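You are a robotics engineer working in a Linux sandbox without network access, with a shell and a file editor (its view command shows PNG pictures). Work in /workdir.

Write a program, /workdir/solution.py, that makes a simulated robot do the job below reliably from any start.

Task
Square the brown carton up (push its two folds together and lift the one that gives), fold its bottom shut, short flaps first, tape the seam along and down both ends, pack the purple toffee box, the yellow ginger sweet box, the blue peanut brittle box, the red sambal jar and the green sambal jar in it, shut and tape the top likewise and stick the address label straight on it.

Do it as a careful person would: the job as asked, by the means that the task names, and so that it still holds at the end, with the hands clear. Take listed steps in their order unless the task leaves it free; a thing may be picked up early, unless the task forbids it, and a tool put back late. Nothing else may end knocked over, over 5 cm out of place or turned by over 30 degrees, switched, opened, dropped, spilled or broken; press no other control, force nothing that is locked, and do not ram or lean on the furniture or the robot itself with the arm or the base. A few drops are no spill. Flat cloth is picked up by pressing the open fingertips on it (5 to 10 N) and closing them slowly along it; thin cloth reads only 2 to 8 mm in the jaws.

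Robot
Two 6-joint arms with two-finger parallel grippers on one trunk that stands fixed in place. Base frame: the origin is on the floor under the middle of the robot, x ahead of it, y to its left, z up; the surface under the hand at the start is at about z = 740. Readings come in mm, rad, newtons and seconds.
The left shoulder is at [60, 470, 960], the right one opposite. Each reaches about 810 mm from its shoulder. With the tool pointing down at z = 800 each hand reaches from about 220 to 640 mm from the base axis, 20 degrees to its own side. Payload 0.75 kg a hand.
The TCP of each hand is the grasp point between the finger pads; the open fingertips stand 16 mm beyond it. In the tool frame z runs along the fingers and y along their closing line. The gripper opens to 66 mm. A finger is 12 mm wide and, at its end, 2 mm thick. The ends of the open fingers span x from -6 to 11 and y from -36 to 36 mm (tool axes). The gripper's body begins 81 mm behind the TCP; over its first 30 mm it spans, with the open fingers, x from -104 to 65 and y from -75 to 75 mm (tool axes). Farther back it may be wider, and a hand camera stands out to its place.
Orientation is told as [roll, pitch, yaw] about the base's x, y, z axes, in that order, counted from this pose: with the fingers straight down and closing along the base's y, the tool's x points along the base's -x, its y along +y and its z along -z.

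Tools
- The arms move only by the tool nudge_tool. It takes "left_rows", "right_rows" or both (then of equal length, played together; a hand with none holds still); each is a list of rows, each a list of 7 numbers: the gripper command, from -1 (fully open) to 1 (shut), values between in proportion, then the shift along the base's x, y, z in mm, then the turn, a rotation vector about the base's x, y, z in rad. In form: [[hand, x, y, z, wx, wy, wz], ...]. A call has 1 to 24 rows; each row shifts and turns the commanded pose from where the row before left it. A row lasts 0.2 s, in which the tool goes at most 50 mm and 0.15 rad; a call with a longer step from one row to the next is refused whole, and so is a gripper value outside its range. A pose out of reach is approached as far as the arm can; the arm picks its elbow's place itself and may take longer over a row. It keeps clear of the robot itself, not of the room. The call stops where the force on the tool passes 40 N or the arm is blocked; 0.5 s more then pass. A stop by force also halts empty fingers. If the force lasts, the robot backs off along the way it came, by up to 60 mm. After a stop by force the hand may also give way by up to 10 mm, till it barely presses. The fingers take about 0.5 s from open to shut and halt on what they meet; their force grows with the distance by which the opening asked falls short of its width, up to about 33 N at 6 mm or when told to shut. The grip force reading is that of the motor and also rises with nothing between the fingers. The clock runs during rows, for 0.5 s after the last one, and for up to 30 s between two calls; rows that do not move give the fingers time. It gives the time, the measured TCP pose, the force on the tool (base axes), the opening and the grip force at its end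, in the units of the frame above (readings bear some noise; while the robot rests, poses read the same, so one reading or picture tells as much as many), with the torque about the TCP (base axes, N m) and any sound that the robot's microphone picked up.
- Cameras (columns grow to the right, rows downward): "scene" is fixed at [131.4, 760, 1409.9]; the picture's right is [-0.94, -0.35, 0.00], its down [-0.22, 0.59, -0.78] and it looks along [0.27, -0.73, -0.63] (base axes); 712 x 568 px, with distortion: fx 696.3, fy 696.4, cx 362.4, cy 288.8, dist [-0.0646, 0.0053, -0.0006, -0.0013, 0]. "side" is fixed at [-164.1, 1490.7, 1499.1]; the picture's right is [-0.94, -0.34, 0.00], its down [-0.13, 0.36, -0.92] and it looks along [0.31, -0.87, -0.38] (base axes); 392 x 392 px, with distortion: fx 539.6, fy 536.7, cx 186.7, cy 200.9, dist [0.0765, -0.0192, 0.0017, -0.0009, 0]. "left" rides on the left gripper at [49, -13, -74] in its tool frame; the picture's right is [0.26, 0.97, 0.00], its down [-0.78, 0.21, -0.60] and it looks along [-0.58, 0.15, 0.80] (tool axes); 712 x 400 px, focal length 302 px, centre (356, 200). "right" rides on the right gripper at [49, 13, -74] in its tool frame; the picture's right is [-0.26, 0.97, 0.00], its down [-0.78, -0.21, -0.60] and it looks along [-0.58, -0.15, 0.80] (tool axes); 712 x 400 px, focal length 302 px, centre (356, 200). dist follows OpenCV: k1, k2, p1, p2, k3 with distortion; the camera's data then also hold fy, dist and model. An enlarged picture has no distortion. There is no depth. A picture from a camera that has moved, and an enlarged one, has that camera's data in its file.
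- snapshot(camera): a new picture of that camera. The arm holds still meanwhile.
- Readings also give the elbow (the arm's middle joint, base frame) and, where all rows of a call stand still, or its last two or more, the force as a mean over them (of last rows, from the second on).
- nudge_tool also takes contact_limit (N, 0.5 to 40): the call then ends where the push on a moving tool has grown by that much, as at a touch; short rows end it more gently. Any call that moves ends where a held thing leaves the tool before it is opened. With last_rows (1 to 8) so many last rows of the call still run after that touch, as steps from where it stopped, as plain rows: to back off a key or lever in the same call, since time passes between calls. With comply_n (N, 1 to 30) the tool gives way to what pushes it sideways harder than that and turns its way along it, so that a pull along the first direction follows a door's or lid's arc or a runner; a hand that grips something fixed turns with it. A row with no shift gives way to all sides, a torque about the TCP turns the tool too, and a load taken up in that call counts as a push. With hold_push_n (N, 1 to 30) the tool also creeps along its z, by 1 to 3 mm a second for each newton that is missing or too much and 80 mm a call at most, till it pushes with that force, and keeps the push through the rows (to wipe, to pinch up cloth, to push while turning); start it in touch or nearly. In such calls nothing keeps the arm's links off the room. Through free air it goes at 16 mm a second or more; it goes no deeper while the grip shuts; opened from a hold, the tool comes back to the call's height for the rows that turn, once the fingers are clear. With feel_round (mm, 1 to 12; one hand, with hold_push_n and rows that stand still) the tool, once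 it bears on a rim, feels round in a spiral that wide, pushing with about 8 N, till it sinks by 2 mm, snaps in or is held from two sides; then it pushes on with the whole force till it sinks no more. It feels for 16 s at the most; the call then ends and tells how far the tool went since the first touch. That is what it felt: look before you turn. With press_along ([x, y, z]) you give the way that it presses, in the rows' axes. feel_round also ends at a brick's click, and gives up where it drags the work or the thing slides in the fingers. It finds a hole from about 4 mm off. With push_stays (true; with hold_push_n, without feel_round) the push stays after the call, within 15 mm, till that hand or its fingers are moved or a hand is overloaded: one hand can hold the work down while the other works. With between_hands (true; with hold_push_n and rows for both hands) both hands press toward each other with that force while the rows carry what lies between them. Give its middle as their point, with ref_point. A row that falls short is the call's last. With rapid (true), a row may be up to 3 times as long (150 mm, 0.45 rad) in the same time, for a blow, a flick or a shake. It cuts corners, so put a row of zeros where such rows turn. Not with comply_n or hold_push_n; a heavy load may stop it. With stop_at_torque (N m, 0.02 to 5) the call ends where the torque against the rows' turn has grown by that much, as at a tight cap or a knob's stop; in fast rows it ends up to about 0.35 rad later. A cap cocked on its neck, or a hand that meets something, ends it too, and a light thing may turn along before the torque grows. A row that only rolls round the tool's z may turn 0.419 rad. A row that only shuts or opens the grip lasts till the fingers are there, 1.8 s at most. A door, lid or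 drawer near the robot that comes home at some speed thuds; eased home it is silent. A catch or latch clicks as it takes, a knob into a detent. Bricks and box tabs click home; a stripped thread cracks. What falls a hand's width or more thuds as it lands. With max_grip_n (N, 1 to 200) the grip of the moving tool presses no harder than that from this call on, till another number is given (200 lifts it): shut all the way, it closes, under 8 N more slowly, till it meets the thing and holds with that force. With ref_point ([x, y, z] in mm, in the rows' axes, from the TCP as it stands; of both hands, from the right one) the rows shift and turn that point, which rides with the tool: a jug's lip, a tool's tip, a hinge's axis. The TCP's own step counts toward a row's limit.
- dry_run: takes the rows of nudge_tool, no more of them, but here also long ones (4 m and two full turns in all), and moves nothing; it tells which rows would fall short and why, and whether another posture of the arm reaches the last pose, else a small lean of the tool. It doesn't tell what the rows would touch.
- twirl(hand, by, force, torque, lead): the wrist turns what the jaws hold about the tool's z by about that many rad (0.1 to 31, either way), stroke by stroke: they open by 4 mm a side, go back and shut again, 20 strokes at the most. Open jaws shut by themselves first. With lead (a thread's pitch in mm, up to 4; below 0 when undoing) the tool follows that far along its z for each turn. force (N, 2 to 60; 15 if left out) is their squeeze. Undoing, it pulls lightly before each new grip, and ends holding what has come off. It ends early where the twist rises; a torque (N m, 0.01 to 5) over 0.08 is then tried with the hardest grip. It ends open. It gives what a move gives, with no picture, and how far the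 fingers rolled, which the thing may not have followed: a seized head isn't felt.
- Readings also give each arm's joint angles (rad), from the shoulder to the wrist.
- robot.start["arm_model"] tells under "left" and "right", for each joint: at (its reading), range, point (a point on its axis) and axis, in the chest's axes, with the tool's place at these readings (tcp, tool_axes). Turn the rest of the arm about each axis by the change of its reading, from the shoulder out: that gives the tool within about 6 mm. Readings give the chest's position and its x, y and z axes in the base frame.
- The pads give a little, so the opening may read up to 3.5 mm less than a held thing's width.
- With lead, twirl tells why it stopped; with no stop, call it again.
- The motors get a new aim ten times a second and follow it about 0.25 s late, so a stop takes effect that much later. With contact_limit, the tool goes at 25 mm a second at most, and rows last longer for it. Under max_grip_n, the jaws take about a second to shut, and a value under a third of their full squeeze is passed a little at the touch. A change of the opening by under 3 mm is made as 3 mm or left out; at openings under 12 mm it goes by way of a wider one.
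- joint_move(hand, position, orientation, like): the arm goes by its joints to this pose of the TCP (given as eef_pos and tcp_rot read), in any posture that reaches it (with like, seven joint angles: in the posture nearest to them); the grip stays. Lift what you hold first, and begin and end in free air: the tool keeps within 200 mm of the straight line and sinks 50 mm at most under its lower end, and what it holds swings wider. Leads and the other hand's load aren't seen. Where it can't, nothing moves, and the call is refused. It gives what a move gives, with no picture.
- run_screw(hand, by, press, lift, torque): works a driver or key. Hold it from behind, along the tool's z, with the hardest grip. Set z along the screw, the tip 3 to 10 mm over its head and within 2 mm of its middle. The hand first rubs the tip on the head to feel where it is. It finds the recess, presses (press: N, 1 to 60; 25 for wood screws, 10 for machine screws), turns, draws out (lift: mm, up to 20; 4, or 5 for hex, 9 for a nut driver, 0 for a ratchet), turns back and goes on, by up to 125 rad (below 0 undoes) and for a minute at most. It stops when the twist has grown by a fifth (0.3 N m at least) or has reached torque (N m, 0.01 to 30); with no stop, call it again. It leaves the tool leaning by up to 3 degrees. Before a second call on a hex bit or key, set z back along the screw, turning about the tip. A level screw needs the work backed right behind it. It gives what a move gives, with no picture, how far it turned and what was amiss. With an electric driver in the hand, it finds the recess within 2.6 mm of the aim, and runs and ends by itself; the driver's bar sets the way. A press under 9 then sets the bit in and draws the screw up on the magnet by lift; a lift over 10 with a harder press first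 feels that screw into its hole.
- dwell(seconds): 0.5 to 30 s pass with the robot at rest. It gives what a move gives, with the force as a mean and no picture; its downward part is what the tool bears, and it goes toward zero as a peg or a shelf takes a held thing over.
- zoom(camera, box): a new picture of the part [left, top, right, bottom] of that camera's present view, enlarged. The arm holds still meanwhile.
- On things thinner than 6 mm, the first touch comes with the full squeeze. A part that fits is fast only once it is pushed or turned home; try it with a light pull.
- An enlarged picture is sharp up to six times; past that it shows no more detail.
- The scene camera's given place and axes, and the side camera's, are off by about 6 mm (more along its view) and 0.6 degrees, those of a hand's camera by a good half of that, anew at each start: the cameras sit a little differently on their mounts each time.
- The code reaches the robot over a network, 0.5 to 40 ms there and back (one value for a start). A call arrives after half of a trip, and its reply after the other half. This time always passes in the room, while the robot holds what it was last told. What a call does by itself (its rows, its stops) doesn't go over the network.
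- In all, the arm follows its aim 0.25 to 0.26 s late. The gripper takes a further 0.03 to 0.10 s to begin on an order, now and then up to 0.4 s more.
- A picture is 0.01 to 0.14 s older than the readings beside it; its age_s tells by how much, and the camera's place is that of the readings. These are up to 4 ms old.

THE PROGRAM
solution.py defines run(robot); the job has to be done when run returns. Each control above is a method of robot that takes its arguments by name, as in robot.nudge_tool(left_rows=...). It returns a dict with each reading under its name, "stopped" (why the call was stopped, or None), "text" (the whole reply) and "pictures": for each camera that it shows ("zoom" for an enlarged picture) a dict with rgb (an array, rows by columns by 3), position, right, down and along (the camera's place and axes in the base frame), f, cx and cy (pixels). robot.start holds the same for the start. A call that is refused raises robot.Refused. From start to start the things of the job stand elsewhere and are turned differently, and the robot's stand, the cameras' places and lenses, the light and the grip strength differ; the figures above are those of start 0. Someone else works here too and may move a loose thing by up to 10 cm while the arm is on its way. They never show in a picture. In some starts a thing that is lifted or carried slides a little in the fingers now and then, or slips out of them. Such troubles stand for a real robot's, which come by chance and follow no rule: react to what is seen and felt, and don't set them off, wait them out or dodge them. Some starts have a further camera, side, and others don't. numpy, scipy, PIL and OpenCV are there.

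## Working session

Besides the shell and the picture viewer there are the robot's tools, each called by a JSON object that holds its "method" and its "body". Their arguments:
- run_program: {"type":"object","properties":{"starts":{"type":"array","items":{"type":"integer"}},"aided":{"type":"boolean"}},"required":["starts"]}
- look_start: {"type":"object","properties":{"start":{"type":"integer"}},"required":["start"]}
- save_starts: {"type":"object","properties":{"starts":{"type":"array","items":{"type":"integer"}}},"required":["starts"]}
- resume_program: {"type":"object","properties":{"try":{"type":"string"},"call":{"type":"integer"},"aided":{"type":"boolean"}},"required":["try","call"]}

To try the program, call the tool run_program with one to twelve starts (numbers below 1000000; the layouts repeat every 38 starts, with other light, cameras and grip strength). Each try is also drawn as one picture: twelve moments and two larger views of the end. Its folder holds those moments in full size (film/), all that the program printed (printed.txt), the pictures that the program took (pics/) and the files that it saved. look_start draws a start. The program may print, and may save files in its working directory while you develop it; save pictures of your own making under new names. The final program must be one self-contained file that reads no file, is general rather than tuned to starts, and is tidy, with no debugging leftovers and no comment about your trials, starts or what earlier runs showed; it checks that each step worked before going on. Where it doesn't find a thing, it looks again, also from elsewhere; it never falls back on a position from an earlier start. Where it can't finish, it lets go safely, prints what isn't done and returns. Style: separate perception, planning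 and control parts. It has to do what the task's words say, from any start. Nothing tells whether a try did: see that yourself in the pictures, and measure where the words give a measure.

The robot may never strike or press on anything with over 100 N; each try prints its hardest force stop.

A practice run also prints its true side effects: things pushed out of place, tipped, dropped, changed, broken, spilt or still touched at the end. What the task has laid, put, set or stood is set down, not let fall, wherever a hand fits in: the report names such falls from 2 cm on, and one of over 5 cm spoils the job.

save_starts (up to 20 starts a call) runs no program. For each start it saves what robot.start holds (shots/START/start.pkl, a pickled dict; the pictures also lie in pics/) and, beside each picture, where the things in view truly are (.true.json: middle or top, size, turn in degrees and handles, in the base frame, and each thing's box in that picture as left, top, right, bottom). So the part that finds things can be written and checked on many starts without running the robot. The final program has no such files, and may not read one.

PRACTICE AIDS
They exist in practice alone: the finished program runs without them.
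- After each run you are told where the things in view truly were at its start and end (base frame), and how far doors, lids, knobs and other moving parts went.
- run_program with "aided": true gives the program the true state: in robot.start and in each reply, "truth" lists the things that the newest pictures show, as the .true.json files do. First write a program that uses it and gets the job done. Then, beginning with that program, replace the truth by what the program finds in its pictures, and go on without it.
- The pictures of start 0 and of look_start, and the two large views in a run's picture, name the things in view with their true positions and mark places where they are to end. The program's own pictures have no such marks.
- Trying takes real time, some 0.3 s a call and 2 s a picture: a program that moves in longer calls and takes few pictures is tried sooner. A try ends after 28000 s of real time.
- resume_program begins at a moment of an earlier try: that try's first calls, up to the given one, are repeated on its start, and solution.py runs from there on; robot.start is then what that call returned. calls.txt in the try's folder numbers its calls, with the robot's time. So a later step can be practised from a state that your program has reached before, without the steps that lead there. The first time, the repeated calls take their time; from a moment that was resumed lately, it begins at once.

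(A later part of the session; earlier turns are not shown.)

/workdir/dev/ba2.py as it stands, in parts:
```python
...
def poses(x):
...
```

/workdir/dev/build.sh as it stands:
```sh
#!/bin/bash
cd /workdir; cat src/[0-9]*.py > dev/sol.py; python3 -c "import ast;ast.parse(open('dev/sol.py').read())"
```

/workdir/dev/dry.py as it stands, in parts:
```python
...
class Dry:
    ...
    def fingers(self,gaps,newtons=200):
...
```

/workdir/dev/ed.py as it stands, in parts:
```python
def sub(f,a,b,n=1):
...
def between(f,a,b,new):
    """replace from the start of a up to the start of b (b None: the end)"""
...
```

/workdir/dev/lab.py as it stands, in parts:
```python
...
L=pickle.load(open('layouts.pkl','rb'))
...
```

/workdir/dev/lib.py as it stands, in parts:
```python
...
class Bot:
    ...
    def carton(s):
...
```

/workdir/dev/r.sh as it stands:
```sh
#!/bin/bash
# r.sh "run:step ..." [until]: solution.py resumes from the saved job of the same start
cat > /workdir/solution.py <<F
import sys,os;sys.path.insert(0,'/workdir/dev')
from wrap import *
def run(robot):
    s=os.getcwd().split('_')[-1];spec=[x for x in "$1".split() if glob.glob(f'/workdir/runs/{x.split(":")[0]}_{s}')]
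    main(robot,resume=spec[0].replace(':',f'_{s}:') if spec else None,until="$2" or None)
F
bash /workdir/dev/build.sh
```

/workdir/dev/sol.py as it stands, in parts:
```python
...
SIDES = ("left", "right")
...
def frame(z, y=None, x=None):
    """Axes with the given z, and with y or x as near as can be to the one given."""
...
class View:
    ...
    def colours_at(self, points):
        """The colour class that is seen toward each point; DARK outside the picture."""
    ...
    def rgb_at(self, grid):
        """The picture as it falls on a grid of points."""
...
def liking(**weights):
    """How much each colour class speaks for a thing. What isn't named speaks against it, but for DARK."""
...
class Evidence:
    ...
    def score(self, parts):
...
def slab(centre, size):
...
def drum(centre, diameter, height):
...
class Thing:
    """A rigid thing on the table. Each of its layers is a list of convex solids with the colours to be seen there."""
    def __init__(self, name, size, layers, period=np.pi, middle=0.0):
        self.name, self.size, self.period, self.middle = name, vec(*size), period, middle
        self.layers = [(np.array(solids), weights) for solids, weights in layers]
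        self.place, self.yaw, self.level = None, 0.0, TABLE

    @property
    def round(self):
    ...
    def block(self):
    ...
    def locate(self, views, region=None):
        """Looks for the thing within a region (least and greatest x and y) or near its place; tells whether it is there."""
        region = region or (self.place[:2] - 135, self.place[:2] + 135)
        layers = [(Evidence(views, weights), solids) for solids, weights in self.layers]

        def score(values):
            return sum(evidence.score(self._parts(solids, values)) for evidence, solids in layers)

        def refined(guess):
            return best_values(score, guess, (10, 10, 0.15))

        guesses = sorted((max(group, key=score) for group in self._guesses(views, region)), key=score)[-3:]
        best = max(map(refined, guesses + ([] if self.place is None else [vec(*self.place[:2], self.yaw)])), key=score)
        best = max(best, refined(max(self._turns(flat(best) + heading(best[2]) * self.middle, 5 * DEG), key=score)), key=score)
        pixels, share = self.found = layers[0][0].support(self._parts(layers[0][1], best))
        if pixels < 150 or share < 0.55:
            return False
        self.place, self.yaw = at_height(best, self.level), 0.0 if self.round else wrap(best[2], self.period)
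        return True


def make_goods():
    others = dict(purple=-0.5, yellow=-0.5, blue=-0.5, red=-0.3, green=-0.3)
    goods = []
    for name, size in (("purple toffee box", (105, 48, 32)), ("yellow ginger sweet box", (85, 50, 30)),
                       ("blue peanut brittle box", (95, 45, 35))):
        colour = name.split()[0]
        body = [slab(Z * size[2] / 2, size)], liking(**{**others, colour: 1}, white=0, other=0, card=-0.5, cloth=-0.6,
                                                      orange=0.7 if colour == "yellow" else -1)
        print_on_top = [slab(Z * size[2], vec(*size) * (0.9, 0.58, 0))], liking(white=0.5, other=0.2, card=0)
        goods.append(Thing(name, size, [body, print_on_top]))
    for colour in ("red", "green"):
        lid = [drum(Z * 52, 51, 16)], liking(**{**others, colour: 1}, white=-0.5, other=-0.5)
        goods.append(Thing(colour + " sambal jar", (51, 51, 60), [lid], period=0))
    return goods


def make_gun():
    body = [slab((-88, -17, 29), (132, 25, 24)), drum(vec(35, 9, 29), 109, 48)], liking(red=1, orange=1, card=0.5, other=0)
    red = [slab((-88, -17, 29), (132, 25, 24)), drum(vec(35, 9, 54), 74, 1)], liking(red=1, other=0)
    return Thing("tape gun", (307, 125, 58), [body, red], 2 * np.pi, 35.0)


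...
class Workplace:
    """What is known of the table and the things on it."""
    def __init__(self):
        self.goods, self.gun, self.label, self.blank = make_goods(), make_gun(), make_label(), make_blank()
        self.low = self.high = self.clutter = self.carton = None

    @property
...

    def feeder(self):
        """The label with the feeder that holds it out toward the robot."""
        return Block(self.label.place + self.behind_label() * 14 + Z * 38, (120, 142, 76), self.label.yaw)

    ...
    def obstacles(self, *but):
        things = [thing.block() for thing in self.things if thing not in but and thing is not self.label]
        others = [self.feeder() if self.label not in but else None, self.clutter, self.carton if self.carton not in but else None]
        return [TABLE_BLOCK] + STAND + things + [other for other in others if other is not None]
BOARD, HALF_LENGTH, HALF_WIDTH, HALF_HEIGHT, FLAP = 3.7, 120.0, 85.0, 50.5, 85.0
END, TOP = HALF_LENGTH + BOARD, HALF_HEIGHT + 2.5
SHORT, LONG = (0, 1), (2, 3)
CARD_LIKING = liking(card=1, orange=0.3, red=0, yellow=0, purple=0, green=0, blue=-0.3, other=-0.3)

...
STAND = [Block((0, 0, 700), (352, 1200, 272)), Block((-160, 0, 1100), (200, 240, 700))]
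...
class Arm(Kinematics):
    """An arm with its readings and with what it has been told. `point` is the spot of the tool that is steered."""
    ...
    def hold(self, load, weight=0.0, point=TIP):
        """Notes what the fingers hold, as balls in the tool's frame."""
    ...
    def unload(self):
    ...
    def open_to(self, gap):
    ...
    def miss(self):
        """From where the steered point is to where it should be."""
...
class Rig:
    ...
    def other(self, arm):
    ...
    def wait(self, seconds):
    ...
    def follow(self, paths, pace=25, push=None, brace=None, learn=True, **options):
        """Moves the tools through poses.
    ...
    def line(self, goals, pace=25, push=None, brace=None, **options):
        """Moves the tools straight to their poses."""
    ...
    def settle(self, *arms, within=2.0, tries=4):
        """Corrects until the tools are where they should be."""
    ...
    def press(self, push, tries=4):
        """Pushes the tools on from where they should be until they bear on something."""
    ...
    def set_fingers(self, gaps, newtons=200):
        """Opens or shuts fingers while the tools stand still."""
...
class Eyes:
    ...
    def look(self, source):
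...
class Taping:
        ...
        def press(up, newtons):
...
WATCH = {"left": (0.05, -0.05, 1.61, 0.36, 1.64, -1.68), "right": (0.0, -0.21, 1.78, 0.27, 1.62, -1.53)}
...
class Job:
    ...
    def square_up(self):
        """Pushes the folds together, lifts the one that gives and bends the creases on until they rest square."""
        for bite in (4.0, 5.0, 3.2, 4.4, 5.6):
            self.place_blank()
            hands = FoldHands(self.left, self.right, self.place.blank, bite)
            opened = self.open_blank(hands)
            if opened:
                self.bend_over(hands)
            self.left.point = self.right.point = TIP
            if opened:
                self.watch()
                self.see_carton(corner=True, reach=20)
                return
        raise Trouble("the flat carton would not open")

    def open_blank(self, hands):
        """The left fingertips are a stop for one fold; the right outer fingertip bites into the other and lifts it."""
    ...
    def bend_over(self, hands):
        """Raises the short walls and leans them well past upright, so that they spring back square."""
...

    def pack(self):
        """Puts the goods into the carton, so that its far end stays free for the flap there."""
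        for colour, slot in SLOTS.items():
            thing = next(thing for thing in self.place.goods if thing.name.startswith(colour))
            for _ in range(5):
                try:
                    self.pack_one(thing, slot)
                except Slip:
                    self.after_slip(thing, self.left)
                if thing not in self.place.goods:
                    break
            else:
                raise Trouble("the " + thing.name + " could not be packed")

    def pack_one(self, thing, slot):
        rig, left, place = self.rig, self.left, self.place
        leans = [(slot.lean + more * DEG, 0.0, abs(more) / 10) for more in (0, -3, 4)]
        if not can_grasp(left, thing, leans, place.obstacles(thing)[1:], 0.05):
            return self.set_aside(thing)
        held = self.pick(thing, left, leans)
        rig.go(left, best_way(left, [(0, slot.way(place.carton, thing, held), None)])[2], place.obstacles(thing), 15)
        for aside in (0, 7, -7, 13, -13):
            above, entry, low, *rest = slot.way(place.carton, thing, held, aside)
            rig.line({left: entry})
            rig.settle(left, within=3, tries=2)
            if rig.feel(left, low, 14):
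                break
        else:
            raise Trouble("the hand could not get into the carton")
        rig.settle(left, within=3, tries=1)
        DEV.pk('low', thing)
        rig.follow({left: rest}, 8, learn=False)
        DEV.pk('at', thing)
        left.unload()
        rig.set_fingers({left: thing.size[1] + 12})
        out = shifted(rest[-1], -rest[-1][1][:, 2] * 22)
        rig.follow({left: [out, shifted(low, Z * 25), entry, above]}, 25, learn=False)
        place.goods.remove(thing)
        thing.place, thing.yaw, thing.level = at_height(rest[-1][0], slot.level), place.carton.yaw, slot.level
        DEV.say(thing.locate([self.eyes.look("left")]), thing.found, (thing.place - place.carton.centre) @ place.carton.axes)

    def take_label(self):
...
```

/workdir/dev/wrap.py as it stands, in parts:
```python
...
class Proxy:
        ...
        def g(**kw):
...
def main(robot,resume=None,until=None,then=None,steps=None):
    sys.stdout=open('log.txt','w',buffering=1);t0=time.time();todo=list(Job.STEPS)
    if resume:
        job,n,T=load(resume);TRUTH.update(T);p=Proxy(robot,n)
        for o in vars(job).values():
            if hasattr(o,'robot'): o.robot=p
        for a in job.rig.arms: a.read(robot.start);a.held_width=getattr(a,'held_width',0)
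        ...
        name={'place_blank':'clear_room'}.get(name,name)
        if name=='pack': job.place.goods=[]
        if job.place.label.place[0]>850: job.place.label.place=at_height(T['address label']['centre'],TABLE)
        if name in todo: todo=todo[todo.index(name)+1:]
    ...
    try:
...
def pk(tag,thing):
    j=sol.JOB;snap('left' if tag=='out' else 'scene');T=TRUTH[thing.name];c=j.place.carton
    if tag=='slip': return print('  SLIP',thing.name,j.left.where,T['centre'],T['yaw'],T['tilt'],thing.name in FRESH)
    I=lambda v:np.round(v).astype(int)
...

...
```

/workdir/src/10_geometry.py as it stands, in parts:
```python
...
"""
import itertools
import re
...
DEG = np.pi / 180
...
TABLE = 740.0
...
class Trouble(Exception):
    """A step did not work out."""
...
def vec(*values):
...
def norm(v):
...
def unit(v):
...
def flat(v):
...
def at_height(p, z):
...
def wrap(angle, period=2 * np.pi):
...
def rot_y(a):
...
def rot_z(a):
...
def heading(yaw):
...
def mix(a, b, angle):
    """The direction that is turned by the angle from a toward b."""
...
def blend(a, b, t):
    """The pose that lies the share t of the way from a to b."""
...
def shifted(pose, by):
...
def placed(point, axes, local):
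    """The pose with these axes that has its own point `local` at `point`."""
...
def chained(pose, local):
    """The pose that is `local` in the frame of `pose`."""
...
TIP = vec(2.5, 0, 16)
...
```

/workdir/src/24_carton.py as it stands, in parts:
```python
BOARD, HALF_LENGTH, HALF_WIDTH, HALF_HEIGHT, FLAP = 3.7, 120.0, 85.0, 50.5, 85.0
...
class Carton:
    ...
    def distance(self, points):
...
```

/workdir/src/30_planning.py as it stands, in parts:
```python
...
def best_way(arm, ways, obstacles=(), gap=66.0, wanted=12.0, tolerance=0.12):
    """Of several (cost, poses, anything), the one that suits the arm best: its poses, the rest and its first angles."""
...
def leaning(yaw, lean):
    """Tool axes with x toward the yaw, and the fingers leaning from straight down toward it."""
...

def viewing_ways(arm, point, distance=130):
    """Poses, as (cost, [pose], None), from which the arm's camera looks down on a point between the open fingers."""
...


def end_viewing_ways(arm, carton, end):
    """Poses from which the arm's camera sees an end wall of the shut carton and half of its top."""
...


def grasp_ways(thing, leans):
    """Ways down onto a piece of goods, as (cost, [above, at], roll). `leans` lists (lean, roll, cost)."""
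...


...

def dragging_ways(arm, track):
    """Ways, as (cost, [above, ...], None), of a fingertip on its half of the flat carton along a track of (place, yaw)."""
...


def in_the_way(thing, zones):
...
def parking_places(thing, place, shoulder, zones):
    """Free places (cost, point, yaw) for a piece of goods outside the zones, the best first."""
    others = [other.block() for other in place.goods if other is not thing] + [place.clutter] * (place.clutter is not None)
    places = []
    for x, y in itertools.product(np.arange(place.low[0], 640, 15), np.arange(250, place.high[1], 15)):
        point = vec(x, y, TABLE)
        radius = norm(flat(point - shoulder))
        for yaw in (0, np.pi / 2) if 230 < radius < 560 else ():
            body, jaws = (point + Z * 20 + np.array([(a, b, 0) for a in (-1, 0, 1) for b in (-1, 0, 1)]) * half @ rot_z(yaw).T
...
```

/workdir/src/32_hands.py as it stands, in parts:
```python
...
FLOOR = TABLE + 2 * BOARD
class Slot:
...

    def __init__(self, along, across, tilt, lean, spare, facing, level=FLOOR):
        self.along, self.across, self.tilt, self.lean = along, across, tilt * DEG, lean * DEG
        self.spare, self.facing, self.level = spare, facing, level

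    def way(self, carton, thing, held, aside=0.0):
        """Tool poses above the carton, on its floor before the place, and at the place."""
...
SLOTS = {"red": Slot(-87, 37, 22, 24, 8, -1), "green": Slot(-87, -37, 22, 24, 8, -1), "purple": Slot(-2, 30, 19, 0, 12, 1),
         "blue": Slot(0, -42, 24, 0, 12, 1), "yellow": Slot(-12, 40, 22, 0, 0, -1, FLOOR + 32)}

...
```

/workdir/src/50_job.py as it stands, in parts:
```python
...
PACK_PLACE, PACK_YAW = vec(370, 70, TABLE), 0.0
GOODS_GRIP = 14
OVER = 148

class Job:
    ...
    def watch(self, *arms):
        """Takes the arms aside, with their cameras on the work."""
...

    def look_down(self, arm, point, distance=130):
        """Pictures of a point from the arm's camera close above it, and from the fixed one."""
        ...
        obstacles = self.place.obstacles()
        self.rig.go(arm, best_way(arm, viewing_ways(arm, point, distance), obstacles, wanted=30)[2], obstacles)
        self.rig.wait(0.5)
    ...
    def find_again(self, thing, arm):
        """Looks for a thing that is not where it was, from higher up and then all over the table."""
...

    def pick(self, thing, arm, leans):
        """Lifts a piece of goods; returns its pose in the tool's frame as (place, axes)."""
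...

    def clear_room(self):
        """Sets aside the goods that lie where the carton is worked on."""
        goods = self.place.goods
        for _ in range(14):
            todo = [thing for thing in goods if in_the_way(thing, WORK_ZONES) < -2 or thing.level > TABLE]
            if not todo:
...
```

```bash
cd /workdir/dev; python3 - <<'E'
from ed import *
sub('22','''        self.place, self.yaw = at_height(best, self.level), 0.0 if self.round else wrap(best[2], self.period)
        return True
''','''        self.place, self.score = at_height(best, self.level), score(best)
        self.yaw = 0.0 if self.round else self.yaw + wrap(best[2] - self.yaw, self.period)
        return True
''')
sub('22','''        self.place, self.yaw, self.level = None, 0.0, TABLE
''','''        self.place, self.yaw, self.level, self.score = None, 0.0, TABLE, 0.0

    lies = False
''')
between('22','def make_goods():','def make_gun():','''RIVALS = dict(purple=-0.5, yellow=-0.5, blue=-0.5, red=-0.3, green=-0.3)


class Box(Thing):
    """A small box. On its side it looks much the same; its width between the fingers tells how it rests."""

    def __init__(self, name, size):
        colour = name.split()[0]
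        body = [slab(Z * size[2] / 2, size)], liking(**{**RIVALS, colour: 1}, white=0, other=0, card=-0.5, cloth=-0.6,
                                                      orange=0.7 if colour == "yellow" else -1)
        print_on_top = [slab(Z * size[2], vec(*size) * (0.9, 0.58, 0))], liking(white=0.5, other=0.2, card=0)
        super().__init__(name, size, [body, print_on_top])

    def tumble(self):
        self.size[1:] = sorted(self.size[1:], reverse=True)

    def examine(self, views):
        return self.locate(views)

    def fits(self, width):
        if abs(width + 1 - self.size[2]) < 4:
            self.size = self.size[[0, 2, 1]]
        return abs(width + 1 - self.size[1]) < 4.5


class Jar(Thing):
    """A jar that stands or, after a fall, lies with its x toward the lid."""

    def __init__(self, name):
        colour = name.split()[0]
        lid = [drum(Z * 52, 51, 16)], liking(**{**RIVALS, colour: 1}, white=-0.5, other=-0.5)
        whole = liking(**{**RIVALS, "yellow": 0, colour: 1}, white=0.3, other=0.2, card=-0.6)
        super().__init__(name, (51, 51, 60), [lid], period=0)
        self.colour, self.standing = COLOURS.index(colour), (self.size, self.period, self.layers)
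        self.outlines = (Thing(name, (51, 51, 60), [([drum(Z * 30, 50, 60)], whole)], period=0),
                         Thing(name, (60, 51, 51), [([drum(0 * Z, 50, 60) @ rot_y(np.pi / 2).T + Z * 25.5], whole)]))

    @property
    def lies(self):
        return not self.round

    def stand(self):
        self.size, self.period, self.layers = self.standing

    def tumble(self):
        lying = self.outlines[1]
        self.size, self.period, self.layers = lying.size, lying.period, lying.layers

    def examine(self, views):
        """Tells from close pictures whether the jar stands or lies, and at which end the lid is: that is the brighter one."""
        for outline in self.outlines:
            outline.place, outline.level, outline.score = self.place, self.level, 0.0
            outline.locate(views)
        DEV.say('outlines', [(round(o.score), o.place.round(), round(o.yaw / DEG), np.round(o.found, 2)) for o in self.outlines])
        if self.outlines[0].score > self.outlines[1].score:
            self.stand()
            return self.locate(views)
        self.tumble()
        if not self.locate(views):
            return False
        self.yaw = max(self.yaw, self.yaw + np.pi, key=lambda yaw: sum(self._glow(view, yaw) for view in views))
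        DEV.say('glow', [[round(self._glow(view, yaw)) for view in views] for yaw in (self.yaw, self.yaw + np.pi)], self.yaw / DEG)
        return True

    def _glow(self, view, yaw):
        """How bright the jar's colour is round the end that points toward the yaw."""
        normals = np.array([mix(Z, heading(yaw + np.pi / 2), a) for a in np.linspace(-1.5, 1.5, 15)])
        points = self.place + Z * 25.5 + normals * 25 + heading(yaw) * np.arange(19.0, 29, 2)[:, None, None]
        seen = (normals @ unit(view.place - self.place) > 0.3) & (view.colours_at(points) == self.colour)
        return float(((view.rgb_at(points).max(axis=2) / 100.0) ** 2 * seen).sum()) * view.focal[0] / norm(view.place - self.place)

    def fits(self, width):
        return abs(width + 1 - self.size[1]) < 4.5


def make_goods():
    return [Box("purple toffee box", (105, 48, 32)), Box("yellow ginger sweet box", (85, 50, 30)),
            Box("blue peanut brittle box", (95, 45, 35)), Jar("red sambal jar"), Jar("green sambal jar")]


''')
sub('22','''    def feeder(self):''','''    def level_at(self, point):
        """The height of what a thing rests on there: the table, the flat carton or the floor of the open one."""
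        if self.carton is None:
            return TABLE + 12 * (self.blank.block().distance(at_height(point, TABLE + 6)[None])[0] < 0)
        return FLOOR if (np.abs((point - self.carton.centre) @ self.carton.axes)[:2] < (HALF_LENGTH, HALF_WIDTH)).all() else TABLE

    def feeder(self):''')
between('30','def grasp_ways(thing, leans):','def dragging_ways(','''LEANS = [(lean * DEG, abs(lean) / 80) for lean in (0, -15, 15, -30, 30, -42, 42)]


def grasp_ways(thing, leans=LEANS):
    """Ways down onto a piece of goods, as (cost, [above, at], None). `leans` lists (lean, cost)."""
    grip = thing.place + Z * (44 if thing.round else 24)
    for yaw in np.arange(0, 2 * np.pi, np.pi / 8) if thing.round else (thing.yaw, thing.yaw + np.pi):
        for lean, cost in leans:
            above = at_height(grip, thing.level + 108) + heading(yaw) * max(0.0, -lean - 0.25) * 80
            yield cost, [(point, leaning(yaw, lean)) for point in (above, grip)], None


def raising_ways(jar):
    """Ways onto a lying jar from the side of its lid, so that a quarter turn of the hand stands it up."""
    leans = [(sign * lean * DEG, abs(lean - 42) / 40) for lean in (33, 42, 50) for sign in (1, -1)]
    return [way for way in grasp_ways(jar, leans) if way[1][1][1][:, 2] @ heading(jar.yaw) < 0]


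def can_reach(arm, ways, obstacles):
    try:
        best_way(arm, ways, obstacles, tolerance=0.04)
    except Trouble:
        return False
    return True


def drawing_ways(arm, thing):
    """Ways, as (cost, [above, on, nearer], None), of the shut fingers that draw a thing toward the shoulder by its top."""
    inward, along = unit(flat(arm.shoulder - thing.place)), heading(thing.yaw)
    top = thing.place + Z * thing.size[2] + along * (along @ inward) * (thing.size[0] - thing.size[1]) * 0.3
    for lean in (35, 45, 55, 62):
        axes = leaning(np.arctan2(-inward[1], -inward[0]), lean * DEG)
        yield lean / 100, [placed(top + shift, axes, TIP) for shift in (Z * 60, 0, inward * 55)], None


''')
between('50','    def pick(self, thing, arm, leans):','    def clear_room(self):','''    def inspect(self, thing):
        """Looks closely, with the nearer hand, at how a piece of goods has come to rest."""
        arm = min(self.rig.arms, key=lambda arm: norm(thing.place - arm.shoulder) + 40 * arm.sign)
        self.watch(self.rig.other(arm))
        for _ in range(3):
            before, thing.level = thing.place, self.place.level_at(thing.place)
            if not thing.examine(self.look_down(arm, thing.place + Z * 30)):
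                thing.tumble()
                self.find_again(thing, arm)
            elif norm(flat(thing.place - before)) < 20:
                break
        DEV.pk('seen', thing)

    def after_slip(self, thing, arm):
        """Takes the empty hand up and finds what has slipped out of it."""
        thing.place, thing.level = at_height(arm.where, TABLE), TABLE
        thing.tumble()
        arm.open_to(66)
        self.rig.line({arm: shifted(arm.now, Z * 60)})
        self.rig.wait(3)
        DEV.pk('slip', thing)
        self.find_again(thing, arm)
        self.inspect(thing)

    def pick(self, thing, arm, ways):
        """Lifts a piece of goods by one of `ways(thing)`; returns its pose in the tool's frame, or None if it wasn't there."""
        rig = self.rig
        arm.open_to(66)
        (_, at), _, q = best_way(arm, ways(thing), self.place.around(thing))
        rig.go(arm, q, self.place.obstacles(), 20)
        rig.settle(arm, within=4, tries=1)
        before, yaw = thing.place, thing.yaw
        if not thing.locate([self.eyes.look(arm.side)]):
            self.find_again(thing, arm)
            return self.inspect(thing)
        if norm(thing.place - before) > 15 or abs(thing.yaw - yaw) > 12 * DEG:
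            return None
        at = min((poses[1] for _, poses, _ in ways(thing)), key=lambda pose: norm(pose[1] - at[1]))
        rig.line({arm: shifted(at, Z * 45)})
        rig.settle(arm, within=2.5, tries=2)
        rig.line({arm: at}, 15)
        if arm.miss[2] > -9:
            rig.settle(arm, within=3, tries=1)
            rig.set_fingers({arm: 0}, GOODS_GRIP)
        if not thing.fits(arm.width):
            rig.set_fingers({arm: 66})
            rig.line({arm: shifted(at, Z * 84)})
            return self.inspect(thing)
        p, axes = arm.now
        yaw = thing.yaw + wrap(np.arctan2(-axes[0, 1], axes[1, 1]) - thing.yaw, np.pi)
        origin, own = axes.T @ (thing.place - p) * (1, 0, 1), axes.T @ rot_z(yaw)
        spread = np.linspace(-1, 1, 3)[:, None] * (thing.size[0] - thing.size[1]) / 2 * own[:, 0]
        arm.hold(np.c_[origin + own[:, 2] * thing.size[2] / 2 + spread, [thing.size[1] * 0.6] * 3])
        rig.line({arm: shifted(at, Z * 84)}, 20)
        return origin, own

    def set_down(self, thing, arm, held, places, level=TABLE):
        """Carries what the hand holds to the first of the places (cost, point, yaw) that suits."""
        rig, (origin, axes) = self.rig, held
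        turns = np.arange(8) * np.pi / 4 if thing.round else (0,) if thing.lies else (0, np.pi)
        ways = [(cost, [shifted(pose, Z * 84), pose], (point, yaw)) for cost, point, yaw in places[:25] for turn in turns
                for pose in [placed(at_height(point, level), rot_z(yaw + turn) @ axes.T, origin)]]
        (_, at), (point, yaw), q = best_way(arm, ways, self.place.around(thing), tolerance=0.02)
        rig.go(arm, q, self.place.obstacles(thing), 8, CARRYING_PACE)
        rig.line({arm: shifted(at, Z * 20)})
        rig.line({arm: at}, 10)
        rig.settle(arm, within=3, tries=1)
        arm.unload()
        rig.set_fingers({arm: 66})
        thing.place, thing.yaw, thing.level = at_height(point, level), yaw, level
        rig.line({arm: shifted(at, Z * 84)}, 35)

    def draw_nearer(self, thing):
        """Draws a thing that no hand can get round over the table, with the fingertips on its top."""
        rig = self.rig
        arm = min(rig.arms, key=lambda arm: norm(thing.place - arm.shoulder) + 25 * arm.sign)
        self.inspect(thing)
        self.watch(rig.other(arm))
        (_, on, nearer), _, q = best_way(arm, drawing_ways(arm, thing), self.place.around(thing), 0)
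        arm.open_to(0)
        rig.go(arm, q, self.place.obstacles(), 15)
        rig.line({arm: shifted(on, Z * 10)})
        rig.settle(arm, within=3, tries=2)
        rig.follow({arm: [on]}, 10, learn=False)
        rig.press({arm: (-Z, 5)}, 2)
        for share in (0.3, 0.65, 1.0):
            rig.follow({arm: [blend(on, nearer, share)]}, 6, {arm: (-Z, 5)})
        rig.line({arm: shifted(nearer, Z * 70)}, 15)
        thing.place = thing.place + nearer[0] - on[0]
        self.inspect(thing)

    def set_aside(self, thing):
        """Does the next move toward parking a piece of goods upright within the left hand's reach.

        What only the right hand reaches, it first lays on the flat carton.
        """
        place, left = self.place, self.left
        choices = [(left, raising_ways)] * thing.lies + [(left, grasp_ways)] + [(self.right, grasp_ways)] * (place.carton is None)
        for arm, ways in choices:
            if can_reach(arm, ways(thing), place.around(thing)):
                break
        else:
            return self.draw_nearer(thing)
        self.watch(self.rig.other(arm))
        try:
            held = self.pick(thing, arm, ways)
            if held and ways is raising_ways:
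                held = chained(held, (vec(-30, 0, 25.5), rot_y(np.pi / 2)))
                thing.stand()
            if held and arm is left:
                self.set_down(thing, arm, held, parking_places(thing, place, arm.shoulder, WORK_ZONES))
            elif held:
                places = [(0, vec(place.blank.place[0], 10, TABLE), yaw * DEG) for yaw in (135, -45)]
                self.set_down(thing, arm, held, places, TABLE + 13)
        except Slip:
            self.after_slip(thing, arm)

''')
sub('50','for _ in range(14):\n            todo = [thing for thing in goods if in_the_way(thing, WORK_ZONES) < -2 or thing.level > TABLE]','for _ in range(24):\n            todo = [thing for thing in goods if in_the_way(thing, WORK_ZONES) < -2 or thing.level > TABLE or thing.lies]')
sub('50','GOODS_GRIP = 14\n','GOODS_GRIP, CARRYING_PACE = 14, 25\n')
sub('22','''        return [TABLE_BLOCK] + STAND + things + [other for other in others if other is not None]''','''        return [TABLE_BLOCK] + STAND + things + [other for other in others if other is not None]

    def around(self, thing):
        """What a hand that takes the thing or sets it down keeps clear of."""
        return self.obstacles(thing, self.blank)[1:]''')
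sub('30','for yaw in (0, np.pi / 2) if 230 < radius < 560 else ():','for yaw in yaws if 230 < radius < 560 else ():')
sub('30','''    places = []
    for x, y in itertools''','''    yaws, places = (np.pi, np.pi * 3 / 4) if thing.lies else (0, np.pi / 2), []
    for x, y in itertools''')
between('60','    def pack(self):','        for aside in','''    def pack(self):
        """Puts the goods into the carton, so that its far end stays free for the flap there."""
        for colour, slot in SLOTS.items():
            thing = self.place.piece(colour)
            for _ in range(10):
                if self.place.level_at(thing.place) > TABLE:
                    break
                try:
                    self.pack_one(thing, slot)
                except Slip:
                    self.after_slip(thing, self.left)
            else:
                raise Trouble("the " + thing.name + " could not be packed")

    def pack_one(self, thing, slot):
        rig, left, place = self.rig, self.left, self.place
        ways = functools.partial(grasp_ways, leans=[(slot.lean + more * DEG, abs(more) / 10) for more in (0, -3, 4)])
        if thing.lies or not can_reach(left, ways(thing), place.around(thing)):
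            return self.set_aside(thing)
        held = self.pick(thing, left, ways)
        if not held:
            return
        level = FLOOR + (place.piece(slot.on).size[2] if slot.on else 0)
        rig.go(left, best_way(left, [(0, slot.way(place.carton, thing, held, level), None)])[2], place.obstacles(thing), 15, CARRYING_PACE)
''')
sub('60','slot.way(place.carton, thing, held, aside)','slot.way(place.carton, thing, held, level, aside)')
sub('60','''        place.goods.remove(thing)
        thing.place, thing.yaw, thing.level = at_height(rest[-1][0], slot.level), place.carton.yaw, slot.level
        DEV.say(thing.locate([self.eyes.look("left")]), thing.found, (thing.place - place.carton.centre) @ place.carton.axes)
''','''        thing.place, thing.yaw, thing.level = at_height(rest[-1][0], level), place.carton.yaw, level
        if not thing.locate([self.eyes.look("left")]):
            self.inspect(thing)
        DEV.say(thing.found, (thing.place - place.carton.centre) @ place.carton.axes)
''')
sub('30','facing, level=FLOOR):','facing, on=None):')
sub('30','self.spare, self.facing, self.level = spare, facing, level','self.spare, self.facing, self.on = spare, facing, on')
sub('30','x',"x",0) if 0 else None
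E
sed -i 's/^import itertools/import functools\nimport itertools/' ../src/10_geometry.py
sed -i 's/facing, level=FLOOR):/facing, on=None):/; s/self.spare, self.facing, self.level = spare, facing, level/self.spare, self.facing, self.on = spare, facing, on/; s/def way(self, carton, thing, held, aside=0.0)/def way(self, carton, thing, held, level, aside=0.0)/; s/self\.level/level/g; s/-1, FLOOR + 32)/-1, "purple")/' ../src/32_hands.py; cat ed.py; grep -n "level" ../src/32_hands.py; sed -n 1,20p ../src/24_carton.py
```

```text
def sub(f,a,b,n=1):
    f=f if '/' in f else __import__('glob').glob(f'/workdir/src/{f}*.py')[0]
    s=open(f).read(); assert a in s,(f,a[:60]); open(f,'w').write(s.replace(a,b) if n==0 else s.replace(a,b,n))
def between(f,a,b,new):
    """replace from the start of a up to the start of b (b None: the end)"""
    f=__import__('glob').glob(f'/workdir/src/{f}*.py')[0];s=open(f).read();i=s.index(a);k=s.index(b,i+1) if b else len(s);open(f,'w').write(s[:i]+new+s[k:])
129:    def way(self, carton, thing, held, level, aside=0.0):
135:        middle, tilt = at_height(carton.at(self.along, self.across, 0), level + height), s * self.tilt * np.sign(self.across)
138:        above = shifted(turned(at, rot(-tilt * 0.8), middle), offset + Z * (205 + FLOOR - level))
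BOARD, HALF_LENGTH, HALF_WIDTH, HALF_HEIGHT, FLAP = 3.7, 120.0, 85.0, 50.5, 85.0
END, TOP = HALF_LENGTH + BOARD, HALF_HEIGHT + 2.5
SHORT, LONG = (0, 1), (2, 3)
CARD_LIKING = liking(card=1, orange=0.3, red=0, yellow=0, purple=0, green=0, blue=-0.3, other=-0.3)


class Carton:
    """The carton as twelve boards. Its x runs along the seam and its z toward the flaps that count as upper.

    Sides 0 and 1 are the short ones at -x and +x, sides 2 and 3 the long ones at -y and +y. `corner` is the
    angle from x to the short walls. A flap's angle is 0 when it is in line with its wall and 90 degrees when shut.
    """

    def __init__(self, centre, axes, corner):
        self.centre, self.axes, self.corner = centre, axes, corner
        self.upper, self.lower = np.zeros(4), np.zeros(4)

    @property
    def yaw(self):
        return np.arctan2(self.axes[1, 0], self.axes[0, 0])Traceback (most recent call last):
  File "<stdin>", line 300, in <module>
  File "/workdir/dev/ed.py", line 3, in sub
    s=open(f).read(); assert a in s,(f,a[:60]); open(f,'w').write(s.replace(a,b) if n==0 else s.replace(a,b,n))
                             ^^^^^^
AssertionError: ('/workdir/src/30_planning.py', 'facing, level=FLOOR):')
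```

```bash
cd /workdir/dev; python3 - <<'E'
from ed import *
sub('22','''        self.low = self.high = self.clutter = self.carton = None
''','''        self.piece = {thing.name.split()[0]: thing for thing in self.goods}
        self.low = self.high = self.clutter = self.carton = None
''')
sub('60','self.place.piece(colour)','self.place.piece[colour]')
sub('60','place.piece(slot.on)','place.piece[slot.on]')
sub('60','''could not be packed")
''','''could not be packed")
            self.place.goods.remove(thing)
''')
sub('50','''        self.find_again(thing, arm)
        self.inspect(thing)

    def pick''','''        self.inspect(thing)

    def pick''')
between('30','def viewing_ways(','def end_viewing_ways','''def viewing_ways(arm, point):
    """Poses, as (cost, [pose], None), from which the arm's camera looks down on a point between the open fingers."""
    outward = unit(flat(point - arm.shoulder))
    for lean, turn, distance in itertools.product((0, 20, 35, 50, 65), range(0, 360, 45), (130, 190, 250)):
        pose = placed(point, frame(mix(-Z, outward, lean * DEG), x=rot_z(turn * DEG) @ outward), vec(-25, 0, distance))
        yield 3 + 3 * unit(pose[1] @ (-74, 0, distance + 74))[2] + (distance - 130) / 60, [pose], None


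''')
sub('50','def look_down(self, arm, point, distance=130):','def look_down(self, arm, point):')
sub('50','viewing_ways(arm, point, distance)','viewing_ways(arm, point)')
sub('52','''            opened = self.open_blank(hands)
            if opened:
                self.bend_over(hands)
            self.left.point''','''            try:
                opened = self.open_blank(hands)
                if opened:
                    self.bend_over(hands)
            except Touch:
                opened = False
                self.rig.line({arm: shifted(arm.now, Z * 70 + hands.u * 25 * arm.sign) for arm in self.rig.arms}, 15)
            self.left.point''')
sub('dev/wrap.py' if 0 else './wrap.py',"    if tag=='slip': return print('  SLIP',thing.name,j.left.where,","    if tag in('slip','seen'): return print('  SLIP' if tag=='slip' else '  seen',thing.name,j.left.where if tag=='slip' else (thing.place,thing.size,round(thing.yaw/DEG)),")
sub('./wrap.py',"        if name=='pack': job.place.goods=[]\n","""        if not hasattr(job.place,'piece'):
            G=make_goods();job.place.piece={g.name.split()[0]:g for g in G}
            for o in job.place.goods: g=job.place.piece[o.name.split()[0]];g.place,g.yaw,g.level=o.place,o.yaw,o.level
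            job.place.goods=[job.place.piece[o.name.split()[0]] for o in job.place.goods]
""")
E
bash r.sh ""; python3 - <<'E'
from lab import *
# which choice for each piece of goods in each layout
from collections import Counter
C=Counter()
for k in range(38):
    P=Workplace();P.gun.place=vec(400,-450,740);P.label.place=vec(650,-300,740);P.blank.place=vec(395,15,740)
    for t in P.goods:
        T=L[k].get(t.name)
        t.place=at_height(T['centre'],TABLE) if T else vec(300,900,740);t.yaw=T['yaw']*DEG if T and not t.round else 0
    for t in P.goods:
        if t.place[1]==900: continue
        A=[Arm(s) for s in SIDES]
        for a in A: a.q=vec(*WATCH[a.side]);a.width=66
        r=[a.side for a in A if can_reach(a,grasp_ways(t),STAND)]
        if 'left' not in r: print(k,t.name,t.place[:2],round(t.yaw/DEG),r)
E
```

```text
0 yellow ginger sweet box [570.   3.] 31 ['right']
2 blue peanut brittle box [552.  -2.] -112 ['right']
12 yellow ginger sweet box [ 547. -104.] 70 ['right']
13 blue peanut brittle box [545. -91.] -72 ['right']
19 blue peanut brittle box [615.  86.] -154 []
22 blue peanut brittle box [560.  40.] 58 []
30 blue peanut brittle box [630. 230.] -94 []
32 blue peanut brittle box [556. -81.] 103 []
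35 blue peanut brittle box [612. 131.] 93 []
36 blue peanut brittle box [604.  27.] -124 []
37 purple toffee box [563.  -1.] -112 ['right']
```

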